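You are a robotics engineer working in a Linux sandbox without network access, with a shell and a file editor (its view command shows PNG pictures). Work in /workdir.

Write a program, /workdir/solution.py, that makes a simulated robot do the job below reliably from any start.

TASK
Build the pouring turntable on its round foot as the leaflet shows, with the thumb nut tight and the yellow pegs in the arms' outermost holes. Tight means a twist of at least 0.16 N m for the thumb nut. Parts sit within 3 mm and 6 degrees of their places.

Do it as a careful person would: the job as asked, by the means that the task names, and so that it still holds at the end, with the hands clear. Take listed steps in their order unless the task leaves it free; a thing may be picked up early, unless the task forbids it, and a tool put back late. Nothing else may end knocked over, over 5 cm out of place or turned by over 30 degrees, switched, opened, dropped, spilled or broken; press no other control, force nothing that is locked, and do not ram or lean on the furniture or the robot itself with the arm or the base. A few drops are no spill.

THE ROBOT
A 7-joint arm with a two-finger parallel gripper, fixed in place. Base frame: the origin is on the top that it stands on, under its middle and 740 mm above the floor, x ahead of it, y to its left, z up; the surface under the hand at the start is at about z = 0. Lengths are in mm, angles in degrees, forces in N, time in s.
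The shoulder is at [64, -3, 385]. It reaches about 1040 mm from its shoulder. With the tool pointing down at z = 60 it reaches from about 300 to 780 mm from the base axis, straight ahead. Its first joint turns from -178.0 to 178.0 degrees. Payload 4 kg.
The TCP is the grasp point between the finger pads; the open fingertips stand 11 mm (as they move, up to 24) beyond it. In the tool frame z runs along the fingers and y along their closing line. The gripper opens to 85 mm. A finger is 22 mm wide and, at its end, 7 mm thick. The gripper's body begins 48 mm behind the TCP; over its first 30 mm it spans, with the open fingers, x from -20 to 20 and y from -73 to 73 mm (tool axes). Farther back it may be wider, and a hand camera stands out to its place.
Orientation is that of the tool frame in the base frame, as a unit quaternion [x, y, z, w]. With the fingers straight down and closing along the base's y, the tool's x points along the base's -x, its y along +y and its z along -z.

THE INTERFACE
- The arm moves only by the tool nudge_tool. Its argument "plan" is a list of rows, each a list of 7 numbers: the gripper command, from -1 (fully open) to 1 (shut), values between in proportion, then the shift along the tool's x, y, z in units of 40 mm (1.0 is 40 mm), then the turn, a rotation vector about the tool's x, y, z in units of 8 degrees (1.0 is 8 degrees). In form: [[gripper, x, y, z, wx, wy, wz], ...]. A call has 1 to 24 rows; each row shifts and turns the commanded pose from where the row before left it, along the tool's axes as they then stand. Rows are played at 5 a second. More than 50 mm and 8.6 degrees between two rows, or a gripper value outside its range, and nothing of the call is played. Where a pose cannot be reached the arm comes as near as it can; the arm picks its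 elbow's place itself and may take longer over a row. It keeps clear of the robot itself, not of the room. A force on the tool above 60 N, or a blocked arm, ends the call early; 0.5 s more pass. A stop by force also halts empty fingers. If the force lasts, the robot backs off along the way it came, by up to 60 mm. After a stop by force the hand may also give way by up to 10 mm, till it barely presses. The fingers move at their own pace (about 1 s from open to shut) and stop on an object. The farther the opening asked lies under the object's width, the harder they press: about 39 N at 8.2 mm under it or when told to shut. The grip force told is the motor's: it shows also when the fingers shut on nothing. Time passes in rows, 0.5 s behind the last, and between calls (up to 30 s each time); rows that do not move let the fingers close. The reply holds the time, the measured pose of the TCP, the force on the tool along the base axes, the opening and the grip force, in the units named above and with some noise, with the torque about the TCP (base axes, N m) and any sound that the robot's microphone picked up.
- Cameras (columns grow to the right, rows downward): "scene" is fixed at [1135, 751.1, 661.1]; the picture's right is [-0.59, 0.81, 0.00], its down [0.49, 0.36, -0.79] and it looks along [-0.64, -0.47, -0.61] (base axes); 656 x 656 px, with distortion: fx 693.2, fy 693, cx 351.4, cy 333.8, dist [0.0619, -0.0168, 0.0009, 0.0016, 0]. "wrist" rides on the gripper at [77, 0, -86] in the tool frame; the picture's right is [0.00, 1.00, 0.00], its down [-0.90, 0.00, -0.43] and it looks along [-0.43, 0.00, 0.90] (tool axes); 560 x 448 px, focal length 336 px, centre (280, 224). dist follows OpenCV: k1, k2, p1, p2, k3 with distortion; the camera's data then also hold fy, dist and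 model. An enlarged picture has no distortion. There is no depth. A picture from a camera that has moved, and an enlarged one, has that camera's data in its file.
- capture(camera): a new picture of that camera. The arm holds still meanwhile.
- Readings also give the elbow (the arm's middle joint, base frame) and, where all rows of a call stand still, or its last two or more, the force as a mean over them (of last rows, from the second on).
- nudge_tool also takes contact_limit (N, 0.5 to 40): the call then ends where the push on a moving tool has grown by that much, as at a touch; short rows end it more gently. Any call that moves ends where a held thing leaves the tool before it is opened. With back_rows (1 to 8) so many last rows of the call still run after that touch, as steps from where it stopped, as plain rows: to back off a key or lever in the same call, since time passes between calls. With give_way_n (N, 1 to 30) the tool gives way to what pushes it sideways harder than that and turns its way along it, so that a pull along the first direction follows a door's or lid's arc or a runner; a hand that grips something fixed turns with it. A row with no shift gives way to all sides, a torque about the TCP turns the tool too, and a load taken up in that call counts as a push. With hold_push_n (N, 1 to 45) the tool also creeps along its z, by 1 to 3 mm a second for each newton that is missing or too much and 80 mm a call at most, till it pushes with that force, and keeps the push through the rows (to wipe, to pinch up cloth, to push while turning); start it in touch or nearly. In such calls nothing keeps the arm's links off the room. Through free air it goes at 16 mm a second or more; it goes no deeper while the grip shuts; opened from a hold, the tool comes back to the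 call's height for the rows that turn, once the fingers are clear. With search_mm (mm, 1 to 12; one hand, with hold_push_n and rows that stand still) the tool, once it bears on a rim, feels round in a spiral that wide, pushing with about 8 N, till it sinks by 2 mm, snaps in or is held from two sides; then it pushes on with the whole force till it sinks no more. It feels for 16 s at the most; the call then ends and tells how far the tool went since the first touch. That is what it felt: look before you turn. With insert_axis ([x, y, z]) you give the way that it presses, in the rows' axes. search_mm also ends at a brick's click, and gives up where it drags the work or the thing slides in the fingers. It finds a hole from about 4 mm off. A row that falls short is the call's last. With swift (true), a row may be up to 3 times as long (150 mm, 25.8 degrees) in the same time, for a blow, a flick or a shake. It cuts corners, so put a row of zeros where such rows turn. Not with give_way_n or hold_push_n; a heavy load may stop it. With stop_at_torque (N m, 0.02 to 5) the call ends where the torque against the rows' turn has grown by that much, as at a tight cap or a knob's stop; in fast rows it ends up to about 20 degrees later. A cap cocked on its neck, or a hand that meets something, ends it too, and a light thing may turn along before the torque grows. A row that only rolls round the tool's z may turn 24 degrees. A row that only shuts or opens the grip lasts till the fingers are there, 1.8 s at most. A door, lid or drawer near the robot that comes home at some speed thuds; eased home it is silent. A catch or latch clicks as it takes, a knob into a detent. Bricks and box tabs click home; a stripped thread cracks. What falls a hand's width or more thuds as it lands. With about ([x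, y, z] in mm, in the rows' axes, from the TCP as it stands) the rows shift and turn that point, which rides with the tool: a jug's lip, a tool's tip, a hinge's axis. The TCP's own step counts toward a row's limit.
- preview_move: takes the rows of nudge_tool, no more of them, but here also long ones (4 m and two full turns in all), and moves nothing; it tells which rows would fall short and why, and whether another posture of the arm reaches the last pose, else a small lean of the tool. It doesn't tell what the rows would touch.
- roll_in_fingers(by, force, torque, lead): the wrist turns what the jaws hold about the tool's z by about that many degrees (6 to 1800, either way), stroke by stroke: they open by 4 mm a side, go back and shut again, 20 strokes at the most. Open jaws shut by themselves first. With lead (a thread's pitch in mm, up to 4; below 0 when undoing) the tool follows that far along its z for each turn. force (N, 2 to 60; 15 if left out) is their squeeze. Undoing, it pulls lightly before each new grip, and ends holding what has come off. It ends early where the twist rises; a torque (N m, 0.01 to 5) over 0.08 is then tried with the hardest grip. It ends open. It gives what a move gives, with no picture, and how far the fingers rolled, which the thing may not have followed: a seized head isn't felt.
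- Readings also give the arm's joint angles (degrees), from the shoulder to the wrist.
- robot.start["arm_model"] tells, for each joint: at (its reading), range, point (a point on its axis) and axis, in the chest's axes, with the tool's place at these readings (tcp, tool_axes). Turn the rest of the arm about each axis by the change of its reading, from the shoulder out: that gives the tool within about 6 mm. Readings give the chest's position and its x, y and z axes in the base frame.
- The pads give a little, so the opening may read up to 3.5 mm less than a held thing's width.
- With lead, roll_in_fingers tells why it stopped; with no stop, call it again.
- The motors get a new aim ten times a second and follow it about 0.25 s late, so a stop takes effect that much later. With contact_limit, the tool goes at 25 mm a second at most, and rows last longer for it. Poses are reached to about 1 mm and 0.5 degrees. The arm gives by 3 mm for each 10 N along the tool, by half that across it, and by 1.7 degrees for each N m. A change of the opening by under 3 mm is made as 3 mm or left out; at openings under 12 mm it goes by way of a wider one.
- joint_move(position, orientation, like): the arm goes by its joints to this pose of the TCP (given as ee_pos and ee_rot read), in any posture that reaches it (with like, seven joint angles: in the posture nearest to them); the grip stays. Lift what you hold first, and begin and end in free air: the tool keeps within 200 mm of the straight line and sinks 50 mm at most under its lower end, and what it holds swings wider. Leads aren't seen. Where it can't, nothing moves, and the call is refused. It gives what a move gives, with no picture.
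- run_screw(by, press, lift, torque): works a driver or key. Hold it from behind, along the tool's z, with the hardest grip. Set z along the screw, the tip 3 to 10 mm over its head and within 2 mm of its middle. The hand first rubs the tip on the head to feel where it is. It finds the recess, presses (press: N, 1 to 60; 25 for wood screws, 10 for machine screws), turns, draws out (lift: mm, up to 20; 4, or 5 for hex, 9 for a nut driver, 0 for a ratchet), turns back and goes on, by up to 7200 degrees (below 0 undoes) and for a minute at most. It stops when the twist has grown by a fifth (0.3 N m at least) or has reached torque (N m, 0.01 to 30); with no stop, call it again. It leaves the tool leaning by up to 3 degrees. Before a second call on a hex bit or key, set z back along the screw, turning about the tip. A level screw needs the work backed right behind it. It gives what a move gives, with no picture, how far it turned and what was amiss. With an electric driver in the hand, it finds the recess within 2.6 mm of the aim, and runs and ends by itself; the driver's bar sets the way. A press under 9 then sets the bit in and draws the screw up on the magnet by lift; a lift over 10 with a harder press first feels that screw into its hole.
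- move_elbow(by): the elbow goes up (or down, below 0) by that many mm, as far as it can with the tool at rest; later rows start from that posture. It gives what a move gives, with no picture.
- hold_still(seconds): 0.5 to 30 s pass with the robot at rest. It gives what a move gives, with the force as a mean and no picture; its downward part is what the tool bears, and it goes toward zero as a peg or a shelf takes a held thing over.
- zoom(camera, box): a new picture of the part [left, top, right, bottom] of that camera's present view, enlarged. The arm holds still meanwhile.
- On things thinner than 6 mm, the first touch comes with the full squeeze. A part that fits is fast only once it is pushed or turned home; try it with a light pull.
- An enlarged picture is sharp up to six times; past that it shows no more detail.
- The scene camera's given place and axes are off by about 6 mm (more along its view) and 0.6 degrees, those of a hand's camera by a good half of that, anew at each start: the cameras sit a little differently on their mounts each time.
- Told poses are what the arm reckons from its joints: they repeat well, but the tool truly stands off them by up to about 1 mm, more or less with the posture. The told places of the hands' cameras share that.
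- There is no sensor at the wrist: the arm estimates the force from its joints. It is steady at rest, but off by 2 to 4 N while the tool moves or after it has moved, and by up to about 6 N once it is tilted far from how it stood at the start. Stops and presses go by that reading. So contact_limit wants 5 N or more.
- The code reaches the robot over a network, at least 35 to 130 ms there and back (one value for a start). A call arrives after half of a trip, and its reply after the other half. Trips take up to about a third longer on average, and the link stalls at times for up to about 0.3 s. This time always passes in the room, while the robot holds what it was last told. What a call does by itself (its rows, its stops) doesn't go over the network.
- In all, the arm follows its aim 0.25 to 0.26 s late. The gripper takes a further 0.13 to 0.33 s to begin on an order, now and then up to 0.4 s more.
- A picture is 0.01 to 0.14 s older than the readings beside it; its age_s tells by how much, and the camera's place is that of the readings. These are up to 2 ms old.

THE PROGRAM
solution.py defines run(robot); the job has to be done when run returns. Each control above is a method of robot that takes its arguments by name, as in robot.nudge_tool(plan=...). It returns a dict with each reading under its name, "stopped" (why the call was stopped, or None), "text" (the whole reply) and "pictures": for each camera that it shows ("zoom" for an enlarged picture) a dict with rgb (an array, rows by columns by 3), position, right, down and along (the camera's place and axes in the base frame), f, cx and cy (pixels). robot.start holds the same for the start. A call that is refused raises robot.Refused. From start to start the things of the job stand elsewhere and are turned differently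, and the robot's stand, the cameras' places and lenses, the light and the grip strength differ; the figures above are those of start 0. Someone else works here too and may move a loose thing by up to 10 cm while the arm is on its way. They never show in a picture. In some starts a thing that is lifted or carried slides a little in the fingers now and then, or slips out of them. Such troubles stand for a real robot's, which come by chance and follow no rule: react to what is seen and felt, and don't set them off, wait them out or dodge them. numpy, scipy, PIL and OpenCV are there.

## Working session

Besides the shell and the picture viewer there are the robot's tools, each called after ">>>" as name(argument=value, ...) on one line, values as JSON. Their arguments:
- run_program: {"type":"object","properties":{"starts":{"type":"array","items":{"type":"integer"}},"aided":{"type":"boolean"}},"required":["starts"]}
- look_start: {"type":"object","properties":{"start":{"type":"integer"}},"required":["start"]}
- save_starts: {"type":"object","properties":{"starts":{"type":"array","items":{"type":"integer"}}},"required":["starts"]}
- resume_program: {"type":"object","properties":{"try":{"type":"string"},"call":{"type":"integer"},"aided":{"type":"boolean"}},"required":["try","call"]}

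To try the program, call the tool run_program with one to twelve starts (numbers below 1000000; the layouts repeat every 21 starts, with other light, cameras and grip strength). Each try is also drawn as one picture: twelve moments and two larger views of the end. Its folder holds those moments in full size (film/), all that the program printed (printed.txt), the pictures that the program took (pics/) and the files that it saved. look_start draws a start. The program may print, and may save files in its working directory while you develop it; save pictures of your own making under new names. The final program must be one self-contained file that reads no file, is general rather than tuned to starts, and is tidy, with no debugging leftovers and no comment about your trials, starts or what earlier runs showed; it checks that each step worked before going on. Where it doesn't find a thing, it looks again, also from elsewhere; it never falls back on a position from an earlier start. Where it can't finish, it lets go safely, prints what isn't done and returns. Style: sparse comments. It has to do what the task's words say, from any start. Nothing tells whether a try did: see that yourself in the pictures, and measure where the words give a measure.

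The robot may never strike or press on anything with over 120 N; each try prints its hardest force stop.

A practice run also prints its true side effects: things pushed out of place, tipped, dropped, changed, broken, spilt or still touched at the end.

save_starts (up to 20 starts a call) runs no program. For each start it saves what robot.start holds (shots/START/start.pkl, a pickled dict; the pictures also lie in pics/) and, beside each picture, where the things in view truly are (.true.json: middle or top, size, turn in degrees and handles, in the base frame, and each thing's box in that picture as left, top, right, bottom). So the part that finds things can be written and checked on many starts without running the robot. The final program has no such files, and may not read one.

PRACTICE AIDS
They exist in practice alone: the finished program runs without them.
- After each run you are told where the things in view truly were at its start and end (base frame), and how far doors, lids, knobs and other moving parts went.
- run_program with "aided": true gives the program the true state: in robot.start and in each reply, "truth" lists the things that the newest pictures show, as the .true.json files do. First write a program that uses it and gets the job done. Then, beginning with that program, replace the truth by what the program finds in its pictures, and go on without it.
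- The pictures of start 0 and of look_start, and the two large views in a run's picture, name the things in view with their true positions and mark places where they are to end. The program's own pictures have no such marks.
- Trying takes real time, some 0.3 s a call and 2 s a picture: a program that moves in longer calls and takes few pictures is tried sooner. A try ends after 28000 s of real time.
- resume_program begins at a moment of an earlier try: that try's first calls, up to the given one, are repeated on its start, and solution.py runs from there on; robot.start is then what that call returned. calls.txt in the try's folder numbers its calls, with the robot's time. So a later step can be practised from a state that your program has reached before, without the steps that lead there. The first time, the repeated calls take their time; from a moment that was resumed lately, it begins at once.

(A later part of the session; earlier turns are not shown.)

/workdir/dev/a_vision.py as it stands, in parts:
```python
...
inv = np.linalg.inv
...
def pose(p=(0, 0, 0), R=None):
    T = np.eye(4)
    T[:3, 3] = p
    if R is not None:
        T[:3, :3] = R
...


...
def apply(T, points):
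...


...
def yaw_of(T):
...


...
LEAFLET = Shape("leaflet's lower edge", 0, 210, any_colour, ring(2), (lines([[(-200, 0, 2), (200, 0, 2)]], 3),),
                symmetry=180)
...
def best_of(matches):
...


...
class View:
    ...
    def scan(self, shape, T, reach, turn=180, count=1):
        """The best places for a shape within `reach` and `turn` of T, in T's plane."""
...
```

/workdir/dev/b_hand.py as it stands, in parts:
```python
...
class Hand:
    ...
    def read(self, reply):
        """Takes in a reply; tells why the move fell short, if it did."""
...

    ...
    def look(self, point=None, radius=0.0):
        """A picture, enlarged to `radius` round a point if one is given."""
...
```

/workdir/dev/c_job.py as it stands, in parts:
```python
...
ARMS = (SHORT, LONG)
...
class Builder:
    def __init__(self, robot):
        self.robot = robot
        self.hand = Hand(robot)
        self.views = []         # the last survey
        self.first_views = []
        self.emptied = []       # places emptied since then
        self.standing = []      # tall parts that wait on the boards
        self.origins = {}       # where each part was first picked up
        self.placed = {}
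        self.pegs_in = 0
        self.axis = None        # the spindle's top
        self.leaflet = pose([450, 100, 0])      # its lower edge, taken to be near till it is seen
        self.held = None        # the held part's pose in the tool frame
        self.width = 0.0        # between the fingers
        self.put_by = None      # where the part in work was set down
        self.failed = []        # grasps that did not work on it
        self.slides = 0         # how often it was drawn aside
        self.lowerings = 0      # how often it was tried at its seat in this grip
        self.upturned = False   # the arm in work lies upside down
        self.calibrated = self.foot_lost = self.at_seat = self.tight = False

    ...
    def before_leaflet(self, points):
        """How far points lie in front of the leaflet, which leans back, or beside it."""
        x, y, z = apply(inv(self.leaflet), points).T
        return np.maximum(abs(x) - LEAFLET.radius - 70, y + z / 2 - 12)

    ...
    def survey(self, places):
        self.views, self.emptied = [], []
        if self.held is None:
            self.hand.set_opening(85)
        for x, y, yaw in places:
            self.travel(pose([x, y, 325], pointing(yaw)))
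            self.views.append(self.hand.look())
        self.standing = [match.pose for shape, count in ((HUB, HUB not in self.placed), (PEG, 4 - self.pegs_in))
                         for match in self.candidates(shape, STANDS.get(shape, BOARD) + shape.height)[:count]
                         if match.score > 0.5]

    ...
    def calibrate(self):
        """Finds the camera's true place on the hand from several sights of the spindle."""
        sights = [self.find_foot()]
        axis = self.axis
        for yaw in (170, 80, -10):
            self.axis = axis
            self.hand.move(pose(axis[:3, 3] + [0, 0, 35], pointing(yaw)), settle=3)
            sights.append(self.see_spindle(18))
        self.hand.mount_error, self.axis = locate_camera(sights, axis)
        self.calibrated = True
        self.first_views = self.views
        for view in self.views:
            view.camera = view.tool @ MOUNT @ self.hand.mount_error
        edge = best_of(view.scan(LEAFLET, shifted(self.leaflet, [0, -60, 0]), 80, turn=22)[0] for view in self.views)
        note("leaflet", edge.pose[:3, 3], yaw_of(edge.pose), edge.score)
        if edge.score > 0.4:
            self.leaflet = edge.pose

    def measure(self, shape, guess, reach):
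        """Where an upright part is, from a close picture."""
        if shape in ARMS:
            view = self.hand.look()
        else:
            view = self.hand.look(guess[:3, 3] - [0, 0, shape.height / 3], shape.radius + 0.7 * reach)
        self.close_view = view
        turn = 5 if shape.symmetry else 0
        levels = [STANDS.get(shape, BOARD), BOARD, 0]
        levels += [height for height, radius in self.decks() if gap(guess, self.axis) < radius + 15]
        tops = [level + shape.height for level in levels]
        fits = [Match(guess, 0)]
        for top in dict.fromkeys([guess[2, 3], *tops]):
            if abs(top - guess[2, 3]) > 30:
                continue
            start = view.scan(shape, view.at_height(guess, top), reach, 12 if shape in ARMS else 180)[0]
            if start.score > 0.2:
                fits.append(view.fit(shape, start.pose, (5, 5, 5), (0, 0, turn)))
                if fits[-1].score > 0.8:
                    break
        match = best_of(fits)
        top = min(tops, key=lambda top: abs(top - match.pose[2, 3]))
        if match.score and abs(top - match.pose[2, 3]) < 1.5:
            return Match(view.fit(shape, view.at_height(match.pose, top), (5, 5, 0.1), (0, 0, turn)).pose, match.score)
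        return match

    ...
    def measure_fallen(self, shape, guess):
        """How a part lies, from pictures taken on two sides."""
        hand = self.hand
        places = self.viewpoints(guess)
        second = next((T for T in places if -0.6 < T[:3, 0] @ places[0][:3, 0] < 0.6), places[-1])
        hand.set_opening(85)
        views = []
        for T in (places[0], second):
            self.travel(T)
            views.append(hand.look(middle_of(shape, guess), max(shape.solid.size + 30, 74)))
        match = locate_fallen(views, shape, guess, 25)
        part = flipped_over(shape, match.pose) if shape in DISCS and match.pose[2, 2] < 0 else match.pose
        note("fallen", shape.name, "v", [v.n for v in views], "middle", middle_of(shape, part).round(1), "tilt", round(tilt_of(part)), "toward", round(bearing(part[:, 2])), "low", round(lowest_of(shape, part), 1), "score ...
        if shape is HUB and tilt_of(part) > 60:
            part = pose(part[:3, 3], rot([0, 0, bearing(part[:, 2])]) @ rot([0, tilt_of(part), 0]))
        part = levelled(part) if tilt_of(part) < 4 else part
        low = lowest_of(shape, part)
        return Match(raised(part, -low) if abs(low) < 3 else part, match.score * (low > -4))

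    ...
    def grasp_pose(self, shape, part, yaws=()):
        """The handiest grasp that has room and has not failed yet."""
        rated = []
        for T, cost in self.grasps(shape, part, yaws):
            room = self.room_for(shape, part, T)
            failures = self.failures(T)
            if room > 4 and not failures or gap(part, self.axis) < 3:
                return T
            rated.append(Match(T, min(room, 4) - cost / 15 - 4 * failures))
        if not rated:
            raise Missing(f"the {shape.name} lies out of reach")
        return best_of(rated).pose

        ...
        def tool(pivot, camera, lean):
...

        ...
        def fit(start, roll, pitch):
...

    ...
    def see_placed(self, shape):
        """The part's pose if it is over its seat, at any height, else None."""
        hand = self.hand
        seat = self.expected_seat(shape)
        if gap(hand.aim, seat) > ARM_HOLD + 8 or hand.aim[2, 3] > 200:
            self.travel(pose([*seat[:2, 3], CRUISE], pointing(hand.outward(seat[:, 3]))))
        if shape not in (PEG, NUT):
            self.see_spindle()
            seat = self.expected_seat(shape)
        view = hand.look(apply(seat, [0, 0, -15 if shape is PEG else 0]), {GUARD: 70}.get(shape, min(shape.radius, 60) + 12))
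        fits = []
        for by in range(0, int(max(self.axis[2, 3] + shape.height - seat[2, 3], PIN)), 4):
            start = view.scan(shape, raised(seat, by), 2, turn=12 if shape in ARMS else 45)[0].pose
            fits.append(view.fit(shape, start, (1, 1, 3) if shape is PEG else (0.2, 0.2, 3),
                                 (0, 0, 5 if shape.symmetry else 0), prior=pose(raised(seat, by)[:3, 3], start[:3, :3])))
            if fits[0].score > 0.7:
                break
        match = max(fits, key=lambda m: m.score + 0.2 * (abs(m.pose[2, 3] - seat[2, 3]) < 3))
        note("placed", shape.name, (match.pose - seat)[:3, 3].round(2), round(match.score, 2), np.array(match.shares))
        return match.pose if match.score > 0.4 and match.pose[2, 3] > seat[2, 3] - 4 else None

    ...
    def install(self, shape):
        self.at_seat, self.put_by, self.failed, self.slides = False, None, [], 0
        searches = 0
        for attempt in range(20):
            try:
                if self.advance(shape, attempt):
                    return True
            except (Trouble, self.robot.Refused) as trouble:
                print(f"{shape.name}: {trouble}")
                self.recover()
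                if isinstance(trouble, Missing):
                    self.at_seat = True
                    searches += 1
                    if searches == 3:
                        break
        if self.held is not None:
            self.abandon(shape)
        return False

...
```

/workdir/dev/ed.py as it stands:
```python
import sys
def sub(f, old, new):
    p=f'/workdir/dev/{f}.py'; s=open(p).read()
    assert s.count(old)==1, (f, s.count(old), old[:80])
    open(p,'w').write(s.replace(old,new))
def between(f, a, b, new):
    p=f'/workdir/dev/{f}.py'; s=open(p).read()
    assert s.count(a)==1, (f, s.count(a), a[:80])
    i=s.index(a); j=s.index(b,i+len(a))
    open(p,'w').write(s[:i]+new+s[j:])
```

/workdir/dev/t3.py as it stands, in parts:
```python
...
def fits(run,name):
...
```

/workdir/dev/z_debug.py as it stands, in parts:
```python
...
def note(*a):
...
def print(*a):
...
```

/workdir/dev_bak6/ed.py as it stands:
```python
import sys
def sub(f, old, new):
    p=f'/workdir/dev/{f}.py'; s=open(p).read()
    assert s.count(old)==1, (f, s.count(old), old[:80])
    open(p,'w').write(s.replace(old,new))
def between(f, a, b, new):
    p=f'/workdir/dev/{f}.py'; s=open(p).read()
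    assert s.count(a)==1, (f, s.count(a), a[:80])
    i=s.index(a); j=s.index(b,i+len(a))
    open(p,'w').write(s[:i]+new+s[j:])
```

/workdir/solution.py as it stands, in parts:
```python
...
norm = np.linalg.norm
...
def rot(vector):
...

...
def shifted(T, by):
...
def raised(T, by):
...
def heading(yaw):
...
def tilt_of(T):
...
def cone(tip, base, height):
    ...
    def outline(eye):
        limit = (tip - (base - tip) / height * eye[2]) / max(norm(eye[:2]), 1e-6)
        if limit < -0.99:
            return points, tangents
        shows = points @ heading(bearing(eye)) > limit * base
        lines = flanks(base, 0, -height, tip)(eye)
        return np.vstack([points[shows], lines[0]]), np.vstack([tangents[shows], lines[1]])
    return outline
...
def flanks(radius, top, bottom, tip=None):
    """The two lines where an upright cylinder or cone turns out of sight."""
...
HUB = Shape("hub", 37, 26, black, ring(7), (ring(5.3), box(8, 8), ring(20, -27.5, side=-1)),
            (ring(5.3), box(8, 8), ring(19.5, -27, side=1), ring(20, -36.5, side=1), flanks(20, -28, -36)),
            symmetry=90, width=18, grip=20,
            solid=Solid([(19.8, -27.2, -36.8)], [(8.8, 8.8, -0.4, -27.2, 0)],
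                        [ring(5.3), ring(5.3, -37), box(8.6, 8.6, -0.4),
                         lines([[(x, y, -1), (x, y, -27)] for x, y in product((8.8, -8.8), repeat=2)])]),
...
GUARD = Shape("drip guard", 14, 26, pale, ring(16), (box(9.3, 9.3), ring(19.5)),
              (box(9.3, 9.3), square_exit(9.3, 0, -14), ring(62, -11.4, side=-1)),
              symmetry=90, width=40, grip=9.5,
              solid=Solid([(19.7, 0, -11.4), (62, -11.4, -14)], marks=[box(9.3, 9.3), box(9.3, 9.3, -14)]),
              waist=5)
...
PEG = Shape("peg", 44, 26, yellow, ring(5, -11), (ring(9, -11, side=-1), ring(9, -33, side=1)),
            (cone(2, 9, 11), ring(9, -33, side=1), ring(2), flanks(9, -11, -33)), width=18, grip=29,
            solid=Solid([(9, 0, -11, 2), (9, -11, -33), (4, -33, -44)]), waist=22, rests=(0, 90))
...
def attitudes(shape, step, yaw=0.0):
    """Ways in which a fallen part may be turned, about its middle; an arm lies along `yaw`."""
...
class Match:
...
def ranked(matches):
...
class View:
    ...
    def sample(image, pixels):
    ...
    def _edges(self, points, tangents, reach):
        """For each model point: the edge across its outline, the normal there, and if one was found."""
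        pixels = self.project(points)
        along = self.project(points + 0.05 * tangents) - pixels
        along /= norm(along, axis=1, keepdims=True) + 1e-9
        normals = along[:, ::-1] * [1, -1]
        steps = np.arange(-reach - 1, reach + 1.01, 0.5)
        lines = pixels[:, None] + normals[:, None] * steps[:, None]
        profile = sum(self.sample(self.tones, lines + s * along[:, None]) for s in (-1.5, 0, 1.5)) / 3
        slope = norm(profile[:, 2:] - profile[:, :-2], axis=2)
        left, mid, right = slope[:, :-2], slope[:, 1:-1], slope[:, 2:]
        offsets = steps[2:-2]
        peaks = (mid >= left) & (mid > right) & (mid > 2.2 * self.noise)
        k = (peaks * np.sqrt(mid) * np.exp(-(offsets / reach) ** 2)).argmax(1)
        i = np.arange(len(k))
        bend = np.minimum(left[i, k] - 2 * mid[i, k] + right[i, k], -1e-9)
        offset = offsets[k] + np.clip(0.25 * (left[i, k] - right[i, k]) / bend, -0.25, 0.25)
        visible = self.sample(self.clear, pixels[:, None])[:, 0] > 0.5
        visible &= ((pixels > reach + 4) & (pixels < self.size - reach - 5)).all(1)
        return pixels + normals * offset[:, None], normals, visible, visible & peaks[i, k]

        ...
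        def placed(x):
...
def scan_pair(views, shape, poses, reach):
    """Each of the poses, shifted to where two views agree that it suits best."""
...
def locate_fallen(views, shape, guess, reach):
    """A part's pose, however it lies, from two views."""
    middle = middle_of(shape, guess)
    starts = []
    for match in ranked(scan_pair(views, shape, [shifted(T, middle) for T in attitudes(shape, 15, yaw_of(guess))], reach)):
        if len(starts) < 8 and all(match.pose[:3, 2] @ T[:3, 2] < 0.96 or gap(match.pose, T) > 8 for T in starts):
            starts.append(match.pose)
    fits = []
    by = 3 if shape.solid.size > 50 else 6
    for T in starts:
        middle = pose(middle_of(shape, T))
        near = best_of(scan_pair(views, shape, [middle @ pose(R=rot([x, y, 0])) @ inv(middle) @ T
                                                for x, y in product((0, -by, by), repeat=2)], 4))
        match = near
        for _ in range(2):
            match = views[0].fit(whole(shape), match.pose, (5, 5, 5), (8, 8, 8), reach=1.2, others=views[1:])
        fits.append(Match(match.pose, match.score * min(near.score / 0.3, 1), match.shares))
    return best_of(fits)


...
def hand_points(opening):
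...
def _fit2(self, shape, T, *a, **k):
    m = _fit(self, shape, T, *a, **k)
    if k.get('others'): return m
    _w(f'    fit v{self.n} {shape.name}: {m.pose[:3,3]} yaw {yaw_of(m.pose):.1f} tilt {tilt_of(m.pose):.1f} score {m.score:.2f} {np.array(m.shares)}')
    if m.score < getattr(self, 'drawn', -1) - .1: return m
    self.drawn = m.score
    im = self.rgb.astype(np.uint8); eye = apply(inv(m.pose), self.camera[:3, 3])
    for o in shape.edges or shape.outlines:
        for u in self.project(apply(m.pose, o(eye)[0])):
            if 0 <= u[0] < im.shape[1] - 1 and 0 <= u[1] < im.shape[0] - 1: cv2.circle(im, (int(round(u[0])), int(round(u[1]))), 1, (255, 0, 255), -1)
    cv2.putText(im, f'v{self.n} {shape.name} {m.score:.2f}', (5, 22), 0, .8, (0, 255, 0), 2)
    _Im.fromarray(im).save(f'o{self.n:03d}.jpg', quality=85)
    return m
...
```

```bash
cd /workdir; grep -h '^\* leaflet' runs/03[346]*/log.txt | awk '{printf "%.2f ", $NF}'; echo; cat > /tmp/e.py <<'E'
exec(open('/workdir/dev/ed.py').read())
sub('c_job','''        self.leaflet = pose([450, 100, 0])      # its lower edge, taken to be near till it is seen
''','''        self.leaflet = None     # its lower edge
''')
sub('c_job','''        x, y, z = apply(inv(self.leaflet), points).T
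''','''        if self.leaflet is None:
            return np.full(np.shape(points)[:-1], np.inf)
        x, y, z = apply(inv(self.leaflet), points).T
''')
sub('c_job','''            self.views.append(self.hand.look())
        self.standing''','''            self.views.append(self.hand.look())
        if self.calibrated and self.leaflet is None:
            self.see_leaflet()
        self.standing''')
between('c_job','        edge = best_of(view.scan(LEAFLET','    def measure(self','''        self.see_leaflet()

    def see_leaflet(self):
        """Looks in the last survey for the leaflet, at the back of the table."""
        edge = best_of(view.scan(LEAFLET, pose([450, 40, 0]), 80, turn=22)[0] for view in self.views)
        note("leaflet", edge.pose[:3, 3], yaw_of(edge.pose), edge.score)
        if edge.score > 0.4:
            self.leaflet = edge.pose

''')
E
python3 /tmp/e.py
cat > dev/strip.py <<'E'
import ast,sys
src=''.join(open(f'/workdir/dev/{n}.py').read() for n in ('a_vision','b_hand','c_job'))
lines=src.split('\n'); kill=set()
for n in ast.walk(ast.parse(src)):
    if isinstance(n,ast.Expr) and isinstance(n.value,ast.Call) and getattr(n.value.func,'id','')=='note':
        kill|=set(range(n.lineno-1,n.end_lineno))
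open(sys.argv[1],'w').write('\n'.join(l for i,l in enumerate(lines) if i not in kill))
E
cat > dev/mk.sh <<'E'
cd /workdir
if [ "$1" = final ]; then python3 dev/strip.py solution.py; else cat dev/a_vision.py dev/b_hand.py dev/c_job.py dev/z_debug.py > solution.py; fi
python3 -m py_compile solution.py; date
E
python3 dev/strip.py /tmp/f.py; wc -l /tmp/f.py; awk 'length>120 {print FILENAME": "FNR": "length": "$0}' /tmp/f.py; python3 -m pyflakes /tmp/f.py 2>&1 | head; python3 - <<'E'
import ast,re
s=open('/tmp/f.py').read(); t=ast.parse(s)
names=set()
for n in ast.walk(t):
    if isinstance(n,(ast.FunctionDef,ast.ClassDef)): names.add(n.name)
    if isinstance(n,ast.Attribute) and isinstance(n.ctx,ast.Store): names.add(n.attr)
    if isinstance(n,ast.AnnAssign): names.add(n.target.id)
for n in t.body:
    if isinstance(n,ast.Assign):
        for x in ast.walk(n.targets[0]):
            if isinstance(x,ast.Name): names.add(x.id)
    if isinstance(n,(ast.Import,ast.ImportFrom)): names|={a.asname or a.name for a in n.names}
loads={n.id for n in ast.walk(t) if isinstance(n,ast.Name) and isinstance(n.ctx,ast.Load)}|{n.attr for n in ast.walk(t) if isinstance(n,ast.Attribute) and isinstance(n.ctx,ast.Load)}
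print('never read:',names-loads)
for f in ast.walk(t):
    if isinstance(f,ast.FunctionDef):
        st={n.id for n in ast.walk(f) if isinstance(n,ast.Name) and isinstance(n.ctx,ast.Store)}|{a.arg for a in f.args.args}
        ld={n.id for n in ast.walk(f) if isinstance(n,ast.Name) and isinstance(n.ctx,ast.Load)}
        if st-ld-{'_','self'}: print(f.name,st-ld-{'_','self'})
E
grep -n "shares" /tmp/f.py
```

```text
0.56 0.65 0.80 0.74 0.78 0.60 0.65 0.68 0.76 0.79 0.85 0.64 0.67 0.62 0.79 0.69 0.64 0.55 0.56 0.51 0.80 
1801 /tmp/f.py
/tmp/f.py: 599: 123:     for match in ranked(scan_pair(views, shape, [shifted(T, middle) for T in attitudes(shape, 15, yaw_of(guess))], reach)):
/tmp/f.py: 1388: 127:         self.held = pose(pinched * [1, 0, 1], rot(np.degrees(np.cross(axis, squared / norm(squared))))) @ pose(-pinched) @ held
/tmp/f.py: 1394: 122:         opening = self.width + (6 if shape in ARMS and self.failed else 18 if shape is HUB and tilt_of(part) > 60 else 10)
/tmp/f.py: 1439: 122:         arc = [tool(far + rot(angle * heading(yaw - 90)) @ [0, 0, length], yaw + 180, np.interp(angle, [45, 85], [65, 0]))
/tmp/f.py: 1509: 125:                 room = self.room(np.vstack([apply(raised(T, by), hand_points(self.width + 12)) for by in (6, 40, 80)]), part)
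/tmp/f.py: 1702: 125:         view = hand.look(apply(seat, [0, 0, -15 if shape is PEG else 0]), {GUARD: 70}.get(shape, min(shape.radius, 60) + 12))
/tmp/f.py: 1707: 121:                                  (0, 0, 5 if shape.symmetry else 0), prior=pose(raised(seat, by)[:3, 3], start[:3, :3])))
python3.13: No module named pyflakes
never read: {'__init__', 'run', '__call__'}
orange {'b', 'light'}
blue {'light'}
any_colour {'b', 'light'}
yellow {'light'}
362:    shares: tuple = ()      # of each outline that was seen
576:        shares = tuple(h.sum() / v.sum() if v.sum() > 0.15 * len(v) + 3 else np.nan
578:        score = 0.0 if visible.sum() < 30 or np.isnan(shares).all() else float(np.nanmean(shares))
579:        return Match(placed(x), score, shares)
611:        fits.append(Match(match.pose, match.score * min(near.score / 0.3, 1), match.shares))
```

```bash
cd /workdir; cat > /tmp/e.py <<'E'
exec(open('/workdir/dev/ed.py').read())
sub('a_vision','''    shares: tuple = ()      # of each outline that was seen
''','')
sub('a_vision','''        shares = tuple(h.sum() / v.sum() if v.sum() > 0.15 * len(v) + 3 else np.nan
                       for h, v in zip(np.split(hit, cuts), np.split(visible, cuts)))
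        score = 0.0 if visible.sum() < 30 or np.isnan(shares).all() else float(np.nanmean(shares))
        return Match(placed(x), score, shares)
''','''        shares = [h.sum() / v.sum() for h, v in zip(np.split(hit, cuts), np.split(visible, cuts))
                  if v.sum() > 0.15 * len(v) + 3]
        return Match(placed(x), float(np.mean(shares)) if shares and visible.sum() >= 30 else 0.0)
''')
sub('a_vision',''', 1), match.shares))''',''', 1)))''')
sub('a_vision','''    starts = []
    for match in ranked(scan_pair(views, shape, [shifted(T, middle) for T in attitudes(shape, 15, yaw_of(guess))], reach)):
''','''    poses = [shifted(T, middle) for T in attitudes(shape, 15, yaw_of(guess))]
    starts = []
    for match in ranked(scan_pair(views, shape, poses, reach)):
''')
sub('a_vision','''        lines = pixels[:, None] + normals[:, None] * steps[:, None]
        profile = sum(self.sample(self.tones, lines + s''','''        across = pixels[:, None] + normals[:, None] * steps[:, None]
        profile = sum(self.sample(self.tones, across + s''')
sub('a_vision','''        lines = flanks(base, 0, -height, tip)(eye)
        return np.vstack([points[shows], lines[0]]), np.vstack([tangents[shows], lines[1]])''','''        sides = flanks(base, 0, -height, tip)(eye)
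        return np.vstack([points[shows], sides[0]]), np.vstack([tangents[shows], sides[1]])''')
import re
s=open('/workdir/dev/c_job.py').read(); s=s.replace(', np.array(match.shares))',')'); open('/workdir/dev/c_job.py','w').write(s)
sub('z_debug',' {np.array(m.shares)}','')
sub('c_job','''        self.held = pose(pinched * [1, 0, 1], rot(np.degrees(np.cross(axis, squared / norm(squared))))) @ pose(-pinched) @ held
''','''        squaring = rot(np.degrees(np.cross(axis, squared / norm(squared))))
        self.held = pose(pinched * [1, 0, 1], squaring) @ pose(-pinched) @ held
''')
sub('c_job','''        opening = self.width + (6 if shape in ARMS and self.failed else 18 if shape is HUB and tilt_of(part) > 60 else 10)
''','''        opening = self.width + 10
        if shape in ARMS and self.failed:
            opening -= 4
        elif shape is HUB and tilt_of(part) > 60:
            opening += 8
''')
sub('c_job','''        arc = [tool(far + rot(angle * heading(yaw - 90)) @ [0, 0, length], yaw + 180, np.interp(angle, [45, 85], [65, 0]))
               for angle in range(25, 91, 5)]
''','''        arc = [tool(far + rot(angle * heading(yaw - 90)) @ [0, 0, length], yaw + 180,
                    np.interp(angle, [45, 85], [65, 0])) for angle in range(25, 91, 5)]
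''')
sub('c_job','''        rated = []
        for tilt in (0, 90) if''','''        body = hand_points(self.width + 12)
        rated = []
        for tilt in (0, 90) if''')
sub('c_job','''apply(raised(T, by), hand_points(self.width + 12)) for by''','''apply(raised(T, by), body) for by''')
sub('c_job','''        view = hand.look(apply(seat, [0, 0, -15 if shape is PEG else 0]), {GUARD: 70}.get(shape, min(shape.radius, 60) + 12))
''','''        radius = 70 if shape is GUARD else min(shape.radius, 60) + 12
        view = hand.look(apply(seat, [0, 0, -15 if shape is PEG else 0]), radius)
        shift, turn = (1, 1, 3) if shape is PEG else (0.2, 0.2, 3), (0, 0, 5 if shape.symmetry else 0)
''')
sub('c_job','''            fits.append(view.fit(shape, start, (1, 1, 3) if shape is PEG else (0.2, 0.2, 3),
                                 (0, 0, 5 if shape.symmetry else 0), prior=pose(raised(seat, by)[:3, 3], start[:3, :3])))
''','''            fits.append(view.fit(shape, start, shift, turn, prior=pose(raised(seat, by)[:3, 3], start[:3, :3])))
''')
sub('c_job','''        self.first_views = []
''','''        self.first_views = []
        self.close_view = None
''')
sub('c_job','''            except (Trouble, self.robot.Refused) as trouble:
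                print''','''            except (Trouble, self.robot.Refused, ValueError, cv2.error) as trouble:
                print''')
E
python3 /tmp/e.py; python3 dev/strip.py /tmp/f.py;  awk 'length>120 {print FILENAME": "FNR": "length": "$0}' /tmp/f.py; grep -n -iE "note\(|trial|debug|start [0-9]|open\(|pickle|truth" /tmp/f.py; sh dev/mk.sh final; cp solution.py dev/final_1.py; md5sum solution.py
```

```text
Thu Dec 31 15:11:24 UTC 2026
1e1cba97a161dfaaf5084aa4fd96aeb5  solution.py
```

>>> run_program(starts=[20,43,44,45,46,47,48,49,50,51,57,62])

```text
start 20: the program ran to its end; ended at 550 s after 258 calls; force stops 0; side effects: none; picture: runs/037_start20/film.png
truly, at the start (base frame, mm): turntable foot middle [468.0, 194.0, 52.0], turned -158.0 degrees; brass spacer middle [278.0, 417.0, 15.0], turned 178.0 degrees; thrust bearing middle [275.0, 347.0, 15.0], turned 178.0 degrees; turntable hub middle [272.0, 257.0, 27.0], turned -162.0 degrees; drip guard middle [142.0, 267.0, 16.0], turned -172.0 degrees; short turntable arm middle [762.0, 276.0, 15.0], turned -77.0 degrees; long turntable arm middle [840.0, 294.0, 15.0], turned -77.0 degrees; steel washer middle [191.0, 425.0, 19.0], turned 178.0 degrees; canvas peg middle [649.0, 342.0, 34.0], turned -167.0 degrees; canvas peg middle [662.0, 284.0, 34.0], turned -167.0 degrees; canvas peg middle [676.0, 225.0, 34.0], turned -167.0 degrees; canvas peg middle [689.0, 167.0, 34.0], turned -167.0 degrees; thumb nut middle [108.0, 414.0, 16.0], turned 178.0 degrees; turntable leaflet middle [488.0, -58.0, 133.0], turned 172.0 degrees
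truly, at the end (base frame, mm): turntable foot middle [468.0, 194.0, 52.0], turned -158.0 degrees; drip guard middle [467.0, 195.0, 68.0], turned 159.0 degrees; short turntable arm middle [468.0, 195.0, 81.0], turned -111.0 degrees; long turntable arm middle [468.0, 195.0, 81.0], turned 159.0 degrees; steel washer middle [468.0, 194.0, 89.0], turned 138.0 degrees; canvas peg middle [363.0, 235.0, 98.0], turned -160.0 degrees; canvas peg middle [572.0, 155.0, 98.0], turned -175.0 degrees; canvas peg middle [438.0, 114.0, 98.0], turned -176.0 degrees; canvas peg middle [498.0, 276.0, 98.0], turned -156.0 degrees; thumb nut middle [468.0, 194.0, 99.0], turned 144.0 degrees; turntable leaflet middle [488.0, -58.0, 133.0], turned 172.0 degrees; parts board middle [752.0, 273.0, 12.0], turned -167.0 degrees
The turntable is built.

start 43: the program ran to its end; ended at 581 s after 263 calls; force stops 0; side effects: none; picture: runs/037_start43/film.png
truly, at the start (base frame, mm): turntable foot middle [451.0, 271.0, 52.0], turned -155.0 degrees; brass spacer middle [198.0, 422.0, 15.0], turned -178.0 degrees; thrust bearing middle [200.0, 352.0, 15.0], turned -178.0 degrees; turntable hub middle [204.0, 262.0, 27.0], turned -158.0 degrees; drip guard middle [74.0, 262.0, 16.0], turned -168.0 degrees; short turntable arm middle [741.0, 255.0, 15.0], turned -89.0 degrees; long turntable arm middle [821.0, 257.0, 15.0], turned -89.0 degrees; steel washer middle [110.0, 423.0, 19.0], turned -178.0 degrees; canvas peg middle [644.0, 342.0, 34.0], turned -179.0 degrees; canvas peg middle [645.0, 282.0, 34.0], turned -179.0 degrees; canvas peg middle [647.0, 222.0, 34.0], turned -179.0 degrees; canvas peg middle [648.0, 162.0, 34.0], turned -179.0 degrees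; thumb nut middle [28.0, 405.0, 16.0], turned -178.0 degrees; parts board middle [731.0, 255.0, 12.0], turned -179.0 degrees; turntable leaflet middle [414.0, -43.0, 133.0], turned -179.0 degrees; parts board middle [117.0, 319.0, 9.0], turned -178.0 degrees
truly, at the end (base frame, mm): turntable foot middle [451.0, 271.0, 52.0], turned -155.0 degrees; drip guard middle [452.0, 271.0, 68.0], turned 169.0 degrees; short turntable arm middle [452.0, 271.0, 81.0], turned -100.0 degrees; long turntable arm middle [452.0, 271.0, 81.0], turned 170.0 degrees; steel washer middle [451.0, 271.0, 89.0], turned 155.0 degrees; canvas peg middle [562.0, 251.0, 98.0], turned 177.0 degrees; canvas peg middle [342.0, 291.0, 98.0], turned -159.0 degrees; canvas peg middle [466.0, 356.0, 98.0], turned -158.0 degrees; canvas peg middle [437.0, 186.0, 98.0], turned -168.0 degrees; thumb nut middle [451.0, 271.0, 99.0], turned 156.0 degrees; parts board middle [731.0, 255.0, 12.0], turned -179.0 degrees; turntable leaflet middle [414.0, -43.0, 133.0], turned -179.0 degrees
The turntable is built.

start 44: the program ran to its end; ended at 617 s after 300 calls; force stops 0; side effects: none; picture: runs/037_start44/film.png
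truly, at the start (base frame, mm): turntable foot middle [410.0, 261.0, 52.0], turned 151.0 degrees; brass spacer middle [229.0, 405.0, 15.0], turned 173.0 degrees; thrust bearing middle [221.0, 336.0, 15.0], turned 173.0 degrees; turntable hub middle [210.0, 246.0, 27.0], turned -167.0 degrees; drip guard middle [81.0, 267.0, 16.0], turned -177.0 degrees; short turntable arm middle [749.0, 250.0, 15.0], turned -83.0 degrees; long turntable arm middle [828.0, 260.0, 15.0], turned -83.0 degrees; steel washer middle [143.0, 421.0, 19.0], turned 173.0 degrees; canvas peg middle [643.0, 328.0, 34.0], turned -173.0 degrees; canvas peg middle [651.0, 269.0, 34.0], turned -173.0 degrees; canvas peg middle [658.0, 209.0, 34.0], turned -173.0 degrees; canvas peg middle [665.0, 150.0, 34.0], turned -173.0 degrees; thumb nut middle [59.0, 416.0, 16.0], turned 173.0 degrees; turntable leaflet middle [466.0, -66.0, 133.0], turned 174.0 degrees
truly, at the end (base frame, mm): turntable foot middle [410.0, 261.0, 52.0], turned 151.0 degrees; drip guard middle [410.0, 261.0, 68.0], turned 171.0 degrees; short turntable arm middle [410.0, 261.0, 81.0], turned -99.0 degrees; long turntable arm middle [410.0, 261.0, 81.0], turned 171.0 degrees; steel washer middle [410.0, 261.0, 89.0], turned 157.0 degrees; canvas peg middle [520.0, 243.0, 98.0], turned -175.0 degrees; canvas peg middle [299.0, 279.0, 98.0], turned -149.0 degrees; canvas peg middle [396.0, 176.0, 98.0], turned -170.0 degrees; canvas peg middle [424.0, 346.0, 98.0], turned -144.0 degrees; thumb nut middle [410.0, 261.0, 99.0], turned 150.0 degrees; parts board middle [738.0, 249.0, 12.0], turned -173.0 degrees; turntable leaflet middle [466.0, -66.0, 133.0], turned 174.0 degrees
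hub: the hub did not go down
hub: the hub lay badly in the fingers
The turntable is built.

start 45: the program ran to its end; ended at 602 s after 277 calls; force stops 0; side effects: none; picture: runs/037_start45/film.png
truly, at the start (base frame, mm): turntable foot middle [479.0, 218.0, 52.0], turned -157.0 degrees; brass spacer middle [260.0, 389.0, 15.0], turned 171.0 degrees; thrust bearing middle [250.0, 320.0, 15.0], turned 171.0 degrees; turntable hub middle [236.0, 231.0, 27.0], turned -169.0 degrees; drip guard middle [108.0, 256.0, 16.0], turned -179.0 degrees; short turntable arm middle [776.0, 323.0, 15.0], turned -85.0 degrees; long turntable arm middle [856.0, 329.0, 15.0], turned -85.0 degrees; steel washer middle [175.0, 408.0, 19.0], turned 171.0 degrees; canvas peg middle [674.0, 404.0, 34.0], turned -175.0 degrees; canvas peg middle [679.0, 344.0, 34.0], turned -175.0 degrees; canvas peg middle [684.0, 285.0, 34.0], turned -175.0 degrees; canvas peg middle [689.0, 225.0, 34.0], turned -175.0 degrees; thumb nut middle [91.0, 405.0, 16.0], turned 171.0 degrees; turntable leaflet middle [445.0, -60.0, 133.0], turned 177.0 degrees
truly, at the end (base frame, mm): turntable foot middle [479.0, 218.0, 52.0], turned -157.0 degrees; drip guard middle [478.0, 218.0, 68.0], turned 161.0 degrees; short turntable arm middle [479.0, 218.0, 81.0], turned -109.0 degrees; long turntable arm middle [479.0, 218.0, 81.0], turned 161.0 degrees; steel washer middle [479.0, 218.0, 89.0], turned 147.0 degrees; canvas peg middle [584.0, 181.0, 98.0], turned -130.0 degrees; canvas peg middle [507.0, 300.0, 98.0], turned -170.0 degrees; canvas peg middle [373.0, 255.0, 98.0], turned -160.0 degrees; canvas peg middle [450.0, 137.0, 98.0], turned -175.0 degrees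; thumb nut middle [479.0, 218.0, 99.0], turned 144.0 degrees; turntable leaflet middle [445.0, -60.0, 133.0], turned 177.0 degrees; parts board middle [766.0, 322.0, 12.0], turned -175.0 degrees
peg: the hand did not get there (stopped in row 4: the held thing left the tool; the commanded pose is now the measured one)
The turntable is built.

start 46: the program ran to its end; ended at 608 s after 287 calls; force stops 0; side effects: none; picture: runs/037_start46/film.png
truly, at the start (base frame, mm): turntable foot middle [401.0, 225.0, 52.0], turned 174.0 degrees; brass spacer middle [226.0, 415.0, 15.0], turned -180.0 degrees; thrust bearing middle [226.0, 345.0, 15.0], turned -180.0 degrees; turntable hub middle [227.0, 255.0, 27.0], turned -160.0 degrees; drip guard middle [97.0, 260.0, 16.0], turned -170.0 degrees; short turntable arm middle [747.0, 258.0, 15.0], turned -95.0 degrees; long turntable arm middle [827.0, 251.0, 15.0], turned -95.0 degrees; steel washer middle [139.0, 420.0, 19.0], turned -180.0 degrees; canvas peg middle [661.0, 355.0, 34.0], turned 175.0 degrees; canvas peg middle [655.0, 296.0, 34.0], turned 175.0 degrees; canvas peg middle [650.0, 236.0, 34.0], turned 175.0 degrees; canvas peg middle [645.0, 176.0, 34.0], turned 175.0 degrees; thumb nut middle [56.0, 405.0, 16.0], turned -180.0 degrees; parts board middle [141.0, 315.0, 9.0], turned -180.0 degrees
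truly, at the end (base frame, mm): turntable foot middle [401.0, 225.0, 52.0], turned 174.0 degrees; drip guard middle [402.0, 225.0, 68.0], turned 168.0 degrees; short turntable arm middle [401.0, 225.0, 81.0], turned -101.0 degrees; long turntable arm middle [401.0, 225.0, 81.0], turned 169.0 degrees; steel washer middle [401.0, 225.0, 89.0], turned 133.0 degrees; canvas peg middle [511.0, 203.0, 98.0], turned 169.0 degrees; canvas peg middle [292.0, 247.0, 98.0], turned -163.0 degrees; canvas peg middle [418.0, 310.0, 98.0], turned -166.0 degrees; canvas peg middle [384.0, 140.0, 98.0], turned -176.0 degrees; thumb nut middle [401.0, 225.0, 99.0], turned 130.0 degrees; turntable leaflet middle [459.0, -76.0, 133.0], turned 177.0 degrees; parts board middle [737.0, 259.0, 12.0], turned 175.0 degrees
short arm: the hand did not get there (stopped in row 4: the held thing left the tool; the commanded pose is now the measured one)
The turntable is built.

start 47: the program ran to its end; ended at 540 s after 253 calls; force stops 0; side effects: none; picture: runs/037_start47/film.png
truly, at the start (base frame, mm): turntable foot middle [424.0, 251.0, 52.0], turned -175.0 degrees; brass spacer middle [222.0, 406.0, 15.0], turned 173.0 degrees; thrust bearing middle [214.0, 336.0, 15.0], turned 173.0 degrees; turntable hub middle [203.0, 247.0, 27.0], turned -167.0 degrees; drip guard middle [75.0, 267.0, 16.0], turned -177.0 degrees; short turntable arm middle [743.0, 288.0, 15.0], turned -87.0 degrees; long turntable arm middle [823.0, 292.0, 15.0], turned -87.0 degrees; steel washer middle [136.0, 421.0, 19.0], turned 173.0 degrees; canvas peg middle [644.0, 373.0, 34.0], turned -177.0 degrees; canvas peg middle [647.0, 313.0, 34.0], turned -177.0 degrees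; canvas peg middle [650.0, 253.0, 34.0], turned -177.0 degrees; canvas peg middle [654.0, 193.0, 34.0], turned -177.0 degrees; thumb nut middle [52.0, 416.0, 16.0], turned 173.0 degrees; parts board middle [126.0, 316.0, 9.0], turned 173.0 degrees
truly, at the end (base frame, mm): turntable foot middle [424.0, 251.0, 52.0], turned -175.0 degrees; drip guard middle [424.0, 252.0, 68.0], turned 169.0 degrees; short turntable arm middle [424.0, 251.0, 81.0], turned -101.0 degrees; long turntable arm middle [424.0, 251.0, 81.0], turned 169.0 degrees; steel washer middle [424.0, 250.0, 89.0], turned 154.0 degrees; canvas peg middle [314.0, 273.0, 98.0], turned -163.0 degrees; canvas peg middle [534.0, 230.0, 98.0], turned -179.0 degrees; canvas peg middle [440.0, 336.0, 98.0], turned -159.0 degrees; canvas peg middle [408.0, 166.0, 98.0], turned -176.0 degrees; thumb nut middle [424.0, 251.0, 99.0], turned 149.0 degrees; parts board middle [733.0, 287.0, 12.0], turned -177.0 degrees; turntable leaflet middle [393.0, -34.0, 133.0], turned 178.0 degrees
The turntable is built.

start 48: the program ran to its end; ended at 555 s after 258 calls; force stops 0; side effects: none; picture: runs/037_start48/film.png
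truly, at the start (base frame, mm): turntable foot middle [468.0, 261.0, 52.0], turned -170.0 degrees; brass spacer middle [286.0, 398.0, 15.0], turned 172.0 degrees; thrust bearing middle [276.0, 329.0, 15.0], turned 172.0 degrees; turntable hub middle [263.0, 240.0, 27.0], turned -168.0 degrees; drip guard middle [135.0, 263.0, 16.0], turned -178.0 degrees; short turntable arm middle [783.0, 284.0, 15.0], turned -88.0 degrees; long turntable arm middle [863.0, 287.0, 15.0], turned -88.0 degrees; steel washer middle [200.0, 415.0, 19.0], turned 172.0 degrees; canvas peg middle [684.0, 370.0, 34.0], turned -178.0 degrees; canvas peg middle [687.0, 310.0, 34.0], turned -178.0 degrees; canvas peg middle [689.0, 250.0, 34.0], turned -178.0 degrees; canvas peg middle [692.0, 190.0, 34.0], turned -178.0 degrees; thumb nut middle [116.0, 412.0, 16.0], turned 172.0 degrees; turntable leaflet middle [412.0, -29.0, 133.0], turned -178.0 degrees; parts board middle [187.0, 311.0, 9.0], turned 172.0 degrees; parts board middle [773.0, 283.0, 12.0], turned -178.0 degrees
truly, at the end (base frame, mm): turntable foot middle [468.0, 261.0, 52.0], turned -170.0 degrees; drip guard middle [468.0, 261.0, 68.0], turned 169.0 degrees; short turntable arm middle [468.0, 262.0, 81.0], turned -101.0 degrees; long turntable arm middle [468.0, 262.0, 81.0], turned 169.0 degrees; steel washer middle [468.0, 261.0, 89.0], turned 153.0 degrees; canvas peg middle [578.0, 240.0, 98.0], turned 176.0 degrees; canvas peg middle [359.0, 284.0, 98.0], turned -161.0 degrees; canvas peg middle [485.0, 346.0, 98.0], turned -160.0 degrees; canvas peg middle [451.0, 177.0, 98.0], turned -169.0 degrees; thumb nut middle [468.0, 261.0, 99.0], turned 148.0 degrees; parts board middle [773.0, 283.0, 12.0],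 turned -178.0 degrees; turntable leaflet middle [412.0, -29.0, 133.0], turned -178.0 degrees
The turntable is built.

start 49: the program ran to its end; ended at 568 s after 259 calls; force stops 0; side effects: none; picture: runs/037_start49/film.png
truly, at the start (base frame, mm): turntable foot middle [420.0, 227.0, 52.0], turned -167.0 degrees; brass spacer middle [244.0, 424.0, 15.0], turned 177.0 degrees; thrust bearing middle [240.0, 354.0, 15.0], turned 177.0 degrees; turntable hub middle [235.0, 264.0, 27.0], turned -163.0 degrees; drip guard middle [105.0, 276.0, 16.0], turned -173.0 degrees; short turntable arm middle [765.0, 260.0, 15.0], turned -97.0 degrees; long turntable arm middle [844.0, 250.0, 15.0], turned -97.0 degrees; steel washer middle [157.0, 433.0, 19.0], turned 177.0 degrees; canvas peg middle [681.0, 361.0, 34.0], turned 173.0 degrees; canvas peg middle [674.0, 301.0, 34.0], turned 173.0 degrees; canvas peg middle [667.0, 242.0, 34.0], turned 173.0 degrees; canvas peg middle [659.0, 182.0, 34.0], turned 173.0 degrees; thumb nut middle [74.0, 423.0, 16.0], turned 177.0 degrees; parts board middle [153.0, 328.0, 9.0], turned 177.0 degrees
truly, at the end (base frame, mm): turntable foot middle [420.0, 227.0, 52.0], turned -167.0 degrees; drip guard middle [420.0, 227.0, 68.0], turned 167.0 degrees; short turntable arm middle [420.0, 227.0, 81.0], turned -103.0 degrees; long turntable arm middle [420.0, 227.0, 81.0], turned 167.0 degrees; steel washer middle [419.0, 227.0, 89.0], turned 137.0 degrees; canvas peg middle [528.0, 202.0, 98.0], turned 166.0 degrees; canvas peg middle [310.0, 252.0, 98.0], turned -167.0 degrees; canvas peg middle [439.0, 311.0, 98.0], turned -169.0 degrees; canvas peg middle [400.0, 143.0, 98.0], turned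 179.0 degrees; thumb nut middle [420.0, 227.0, 99.0], turned 158.0 degrees; turntable leaflet middle [443.0, -47.0, 133.0], turned -175.0 degrees; parts board middle [755.0, 261.0, 12.0], turned 173.0 degrees
The turntable is built.

start 50: the program ran to its end; ended at 535 s after 255 calls; force stops 0; side effects: none; picture: runs/037_start50/film.png
truly, at the start (base frame, mm): turntable foot middle [426.0, 190.0, 52.0], turned 173.0 degrees; brass spacer middle [230.0, 408.0, 15.0], turned 174.0 degrees; thrust bearing middle [223.0, 338.0, 15.0], turned 174.0 degrees; turntable hub middle [213.0, 248.0, 27.0], turned -166.0 degrees; drip guard middle [84.0, 267.0, 16.0], turned -176.0 degrees; short turntable arm middle [732.0, 308.0, 15.0], turned -100.0 degrees; long turntable arm middle [811.0, 294.0, 15.0], turned -100.0 degrees; steel washer middle [144.0, 422.0, 19.0], turned 174.0 degrees; canvas peg middle [655.0, 414.0, 34.0], turned 170.0 degrees; canvas peg middle [644.0, 355.0, 34.0], turned 170.0 degrees; canvas peg middle [634.0, 296.0, 34.0], turned 170.0 degrees; canvas peg middle [623.0, 237.0, 34.0], turned 170.0 degrees; thumb nut middle [60.0, 416.0, 16.0], turned 174.0 degrees; turntable leaflet middle [476.0, -32.0, 133.0], turned -177.0 degrees; parts board middle [723.0, 310.0, 12.0], turned 170.0 degrees
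truly, at the end (base frame, mm): turntable foot middle [426.0, 190.0, 52.0], turned 173.0 degrees; drip guard middle [427.0, 190.0, 68.0], turned 163.0 degrees; short turntable arm middle [427.0, 190.0, 81.0], turned -107.0 degrees; long turntable arm middle [427.0, 190.0, 81.0], turned 163.0 degrees; steel washer middle [426.0, 190.0, 89.0], turned 148.0 degrees; canvas peg middle [533.0, 157.0, 98.0], turned 153.0 degrees; canvas peg middle [320.0, 223.0, 98.0], turned 179.0 degrees; canvas peg middle [452.0, 272.0, 98.0], turned 178.0 degrees; canvas peg middle [402.0, 107.0, 98.0], turned 165.0 degrees; thumb nut middle [426.0, 190.0, 99.0], turned 142.0 degrees; turntable leaflet middle [476.0, -32.0, 133.0], turned -177.0 degrees; parts board middle [723.0, 310.0, 12.0], turned 170.0 degrees
The turntable is built.

start 51: the program ran to its end; ended at 569 s after 265 calls; force stops 0; side effects: none; picture: runs/037_start51/film.png
truly, at the start (base frame, mm): turntable foot middle [412.0, 269.0, 52.0], turned 156.0 degrees; brass spacer middle [235.0, 393.0, 15.0], turned 171.0 degrees; thrust bearing middle [224.0, 324.0, 15.0], turned 171.0 degrees; turntable hub middle [210.0, 235.0, 27.0], turned -169.0 degrees; drip guard middle [83.0, 260.0, 16.0], turned -179.0 degrees; short turntable arm middle [749.0, 315.0, 15.0], turned -90.0 degrees; long turntable arm middle [829.0, 315.0, 15.0], turned -90.0 degrees; steel washer middle [150.0, 411.0, 19.0], turned 171.0 degrees; canvas peg middle [654.0, 405.0, 34.0], turned -180.0 degrees; canvas peg middle [654.0, 345.0, 34.0], turned -180.0 degrees; canvas peg middle [654.0, 285.0, 34.0], turned -180.0 degrees; canvas peg middle [655.0, 225.0, 34.0], turned -180.0 degrees; thumb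 nut middle [65.0, 409.0, 16.0], turned 171.0 degrees; parts board middle [136.0, 307.0, 9.0], turned 171.0 degrees
truly, at the end (base frame, mm): turntable foot middle [363.0, 207.0, 52.0], turned 153.0 degrees; drip guard middle [364.0, 207.0, 68.0], turned 170.0 degrees; short turntable arm middle [363.0, 207.0, 81.0], turned -101.0 degrees; long turntable arm middle [363.0, 207.0, 81.0], turned 169.0 degrees; steel washer middle [363.0, 207.0, 89.0], turned 155.0 degrees; canvas peg middle [473.0, 186.0, 98.0], turned 162.0 degrees; canvas peg middle [380.0, 292.0, 98.0], turned -167.0 degrees; canvas peg middle [253.0, 228.0, 98.0], turned -156.0 degrees; canvas peg middle [347.0, 123.0, 98.0], turned -177.0 degrees; thumb nut middle [363.0, 207.0, 99.0], turned 140.0 degrees; turntable leaflet middle [467.0, 0.0, 133.0], turned -177.0 degrees; parts board middle [739.0, 315.0, 12.0], turned -180.0 degrees; parts board middle [136.0, 307.0, 9.0], turned 171.0 degrees
brass spacer: the spindle is not where it was
The turntable is built.

start 57: the program ran to its end; ended at 583 s after 276 calls; force stops 0; side effects: none; picture: runs/037_start57/film.png
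truly, at the start (base frame, mm): turntable foot middle [466.0, 225.0, 52.0], turned 173.0 degrees; brass spacer middle [257.0, 396.0, 15.0], turned 172.0 degrees; thrust bearing middle [247.0, 327.0, 15.0], turned 172.0 degrees; turntable hub middle [235.0, 238.0, 27.0], turned -168.0 degrees; drip guard middle [107.0, 260.0, 16.0], turned -178.0 degrees; short turntable arm middle [783.0, 282.0, 15.0], turned -80.0 degrees; long turntable arm middle [862.0, 296.0, 15.0], turned -80.0 degrees; steel washer middle [171.0, 413.0, 19.0], turned 172.0 degrees; canvas peg middle [674.0, 354.0, 34.0], turned -170.0 degrees; canvas peg middle [684.0, 295.0, 34.0], turned -170.0 degrees; canvas peg middle [695.0, 236.0, 34.0], turned -170.0 degrees; canvas peg middle [706.0, 177.0, 34.0], turned -170.0 degrees; thumb nut middle [87.0, 409.0, 16.0], turned 172.0 degrees; parts board middle [159.0, 309.0, 9.0], turned 172.0 degrees
truly, at the end (base frame, mm): turntable foot middle [466.0, 225.0, 52.0], turned 173.0 degrees; drip guard middle [466.0, 225.0, 68.0], turned 165.0 degrees; short turntable arm middle [466.0, 225.0, 81.0], turned -106.0 degrees; long turntable arm middle [466.0, 225.0, 81.0], turned 164.0 degrees; steel washer middle [466.0, 224.0, 89.0], turned 149.0 degrees; canvas peg middle [359.0, 256.0, 98.0], turned -160.0 degrees; canvas peg middle [574.0, 194.0, 98.0], turned -113.0 degrees; canvas peg middle [490.0, 308.0, 98.0], turned -155.0 degrees; canvas peg middle [442.0, 142.0, 98.0], turned -167.0 degrees; thumb nut middle [466.0, 225.0, 99.0], turned 134.0 degrees; parts board middle [773.0, 280.0, 12.0], turned -170.0 degrees; turntable leaflet middle [493.0, -71.0, 133.0], turned -165.0 degrees
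peg: the hand did not get there (stopped in row 4: the held thing left the tool; the commanded pose is now the measured one)
The turntable is built.

start 62: the program ran to its end; ended at 569 s after 272 calls; force stops 0; side effects: none; picture: runs/037_start62/film.png
truly, at the start (base frame, mm): turntable foot middle [468.0, 194.0, 52.0], turned -158.0 degrees; brass spacer middle [278.0, 417.0, 15.0], turned 178.0 degrees; thrust bearing middle [275.0, 347.0, 15.0], turned 178.0 degrees; turntable hub middle [272.0, 257.0, 27.0], turned -162.0 degrees; drip guard middle [142.0, 267.0, 16.0], turned -172.0 degrees; short turntable arm middle [762.0, 276.0, 15.0], turned -77.0 degrees; long turntable arm middle [840.0, 294.0, 15.0], turned -77.0 degrees; steel washer middle [191.0, 425.0, 19.0], turned 178.0 degrees; canvas peg middle [649.0, 342.0, 34.0], turned -167.0 degrees; canvas peg middle [662.0, 284.0, 34.0], turned -167.0 degrees; canvas peg middle [676.0, 225.0, 34.0], turned -167.0 degrees; canvas peg middle [689.0, 167.0, 34.0], turned -167.0 degrees; thumb nut middle [108.0, 414.0, 16.0], turned 178.0 degrees; turntable leaflet middle [488.0, -58.0, 133.0], turned 172.0 degrees; parts board middle [189.0, 320.0, 9.0], turned 178.0 degrees
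truly, at the end (base frame, mm): turntable foot middle [468.0, 194.0, 52.0], turned -158.0 degrees; drip guard middle [468.0, 194.0, 68.0], turned 160.0 degrees; short turntable arm middle [468.0, 194.0, 81.0], turned -109.0 degrees; long turntable arm middle [468.0, 194.0, 81.0], turned 161.0 degrees; steel washer middle [468.0, 195.0, 89.0], turned 145.0 degrees; canvas peg middle [574.0, 158.0, 98.0], turned 180.0 degrees; canvas peg middle [363.0, 230.0, 98.0], turned -155.0 degrees; canvas peg middle [440.0, 113.0, 98.0], turned -171.0 degrees; canvas peg middle [496.0, 276.0, 98.0], turned -149.0 degrees; thumb nut middle [468.0, 194.0, 99.0], turned 155.0 degrees; turntable leaflet middle [488.0, -58.0, 133.0], turned 172.0 degrees; parts board middle [752.0, 273.0, 12.0], turned -167.0 degrees
brass spacer: the brass spacer is not where it was seen
The turntable is built.
```

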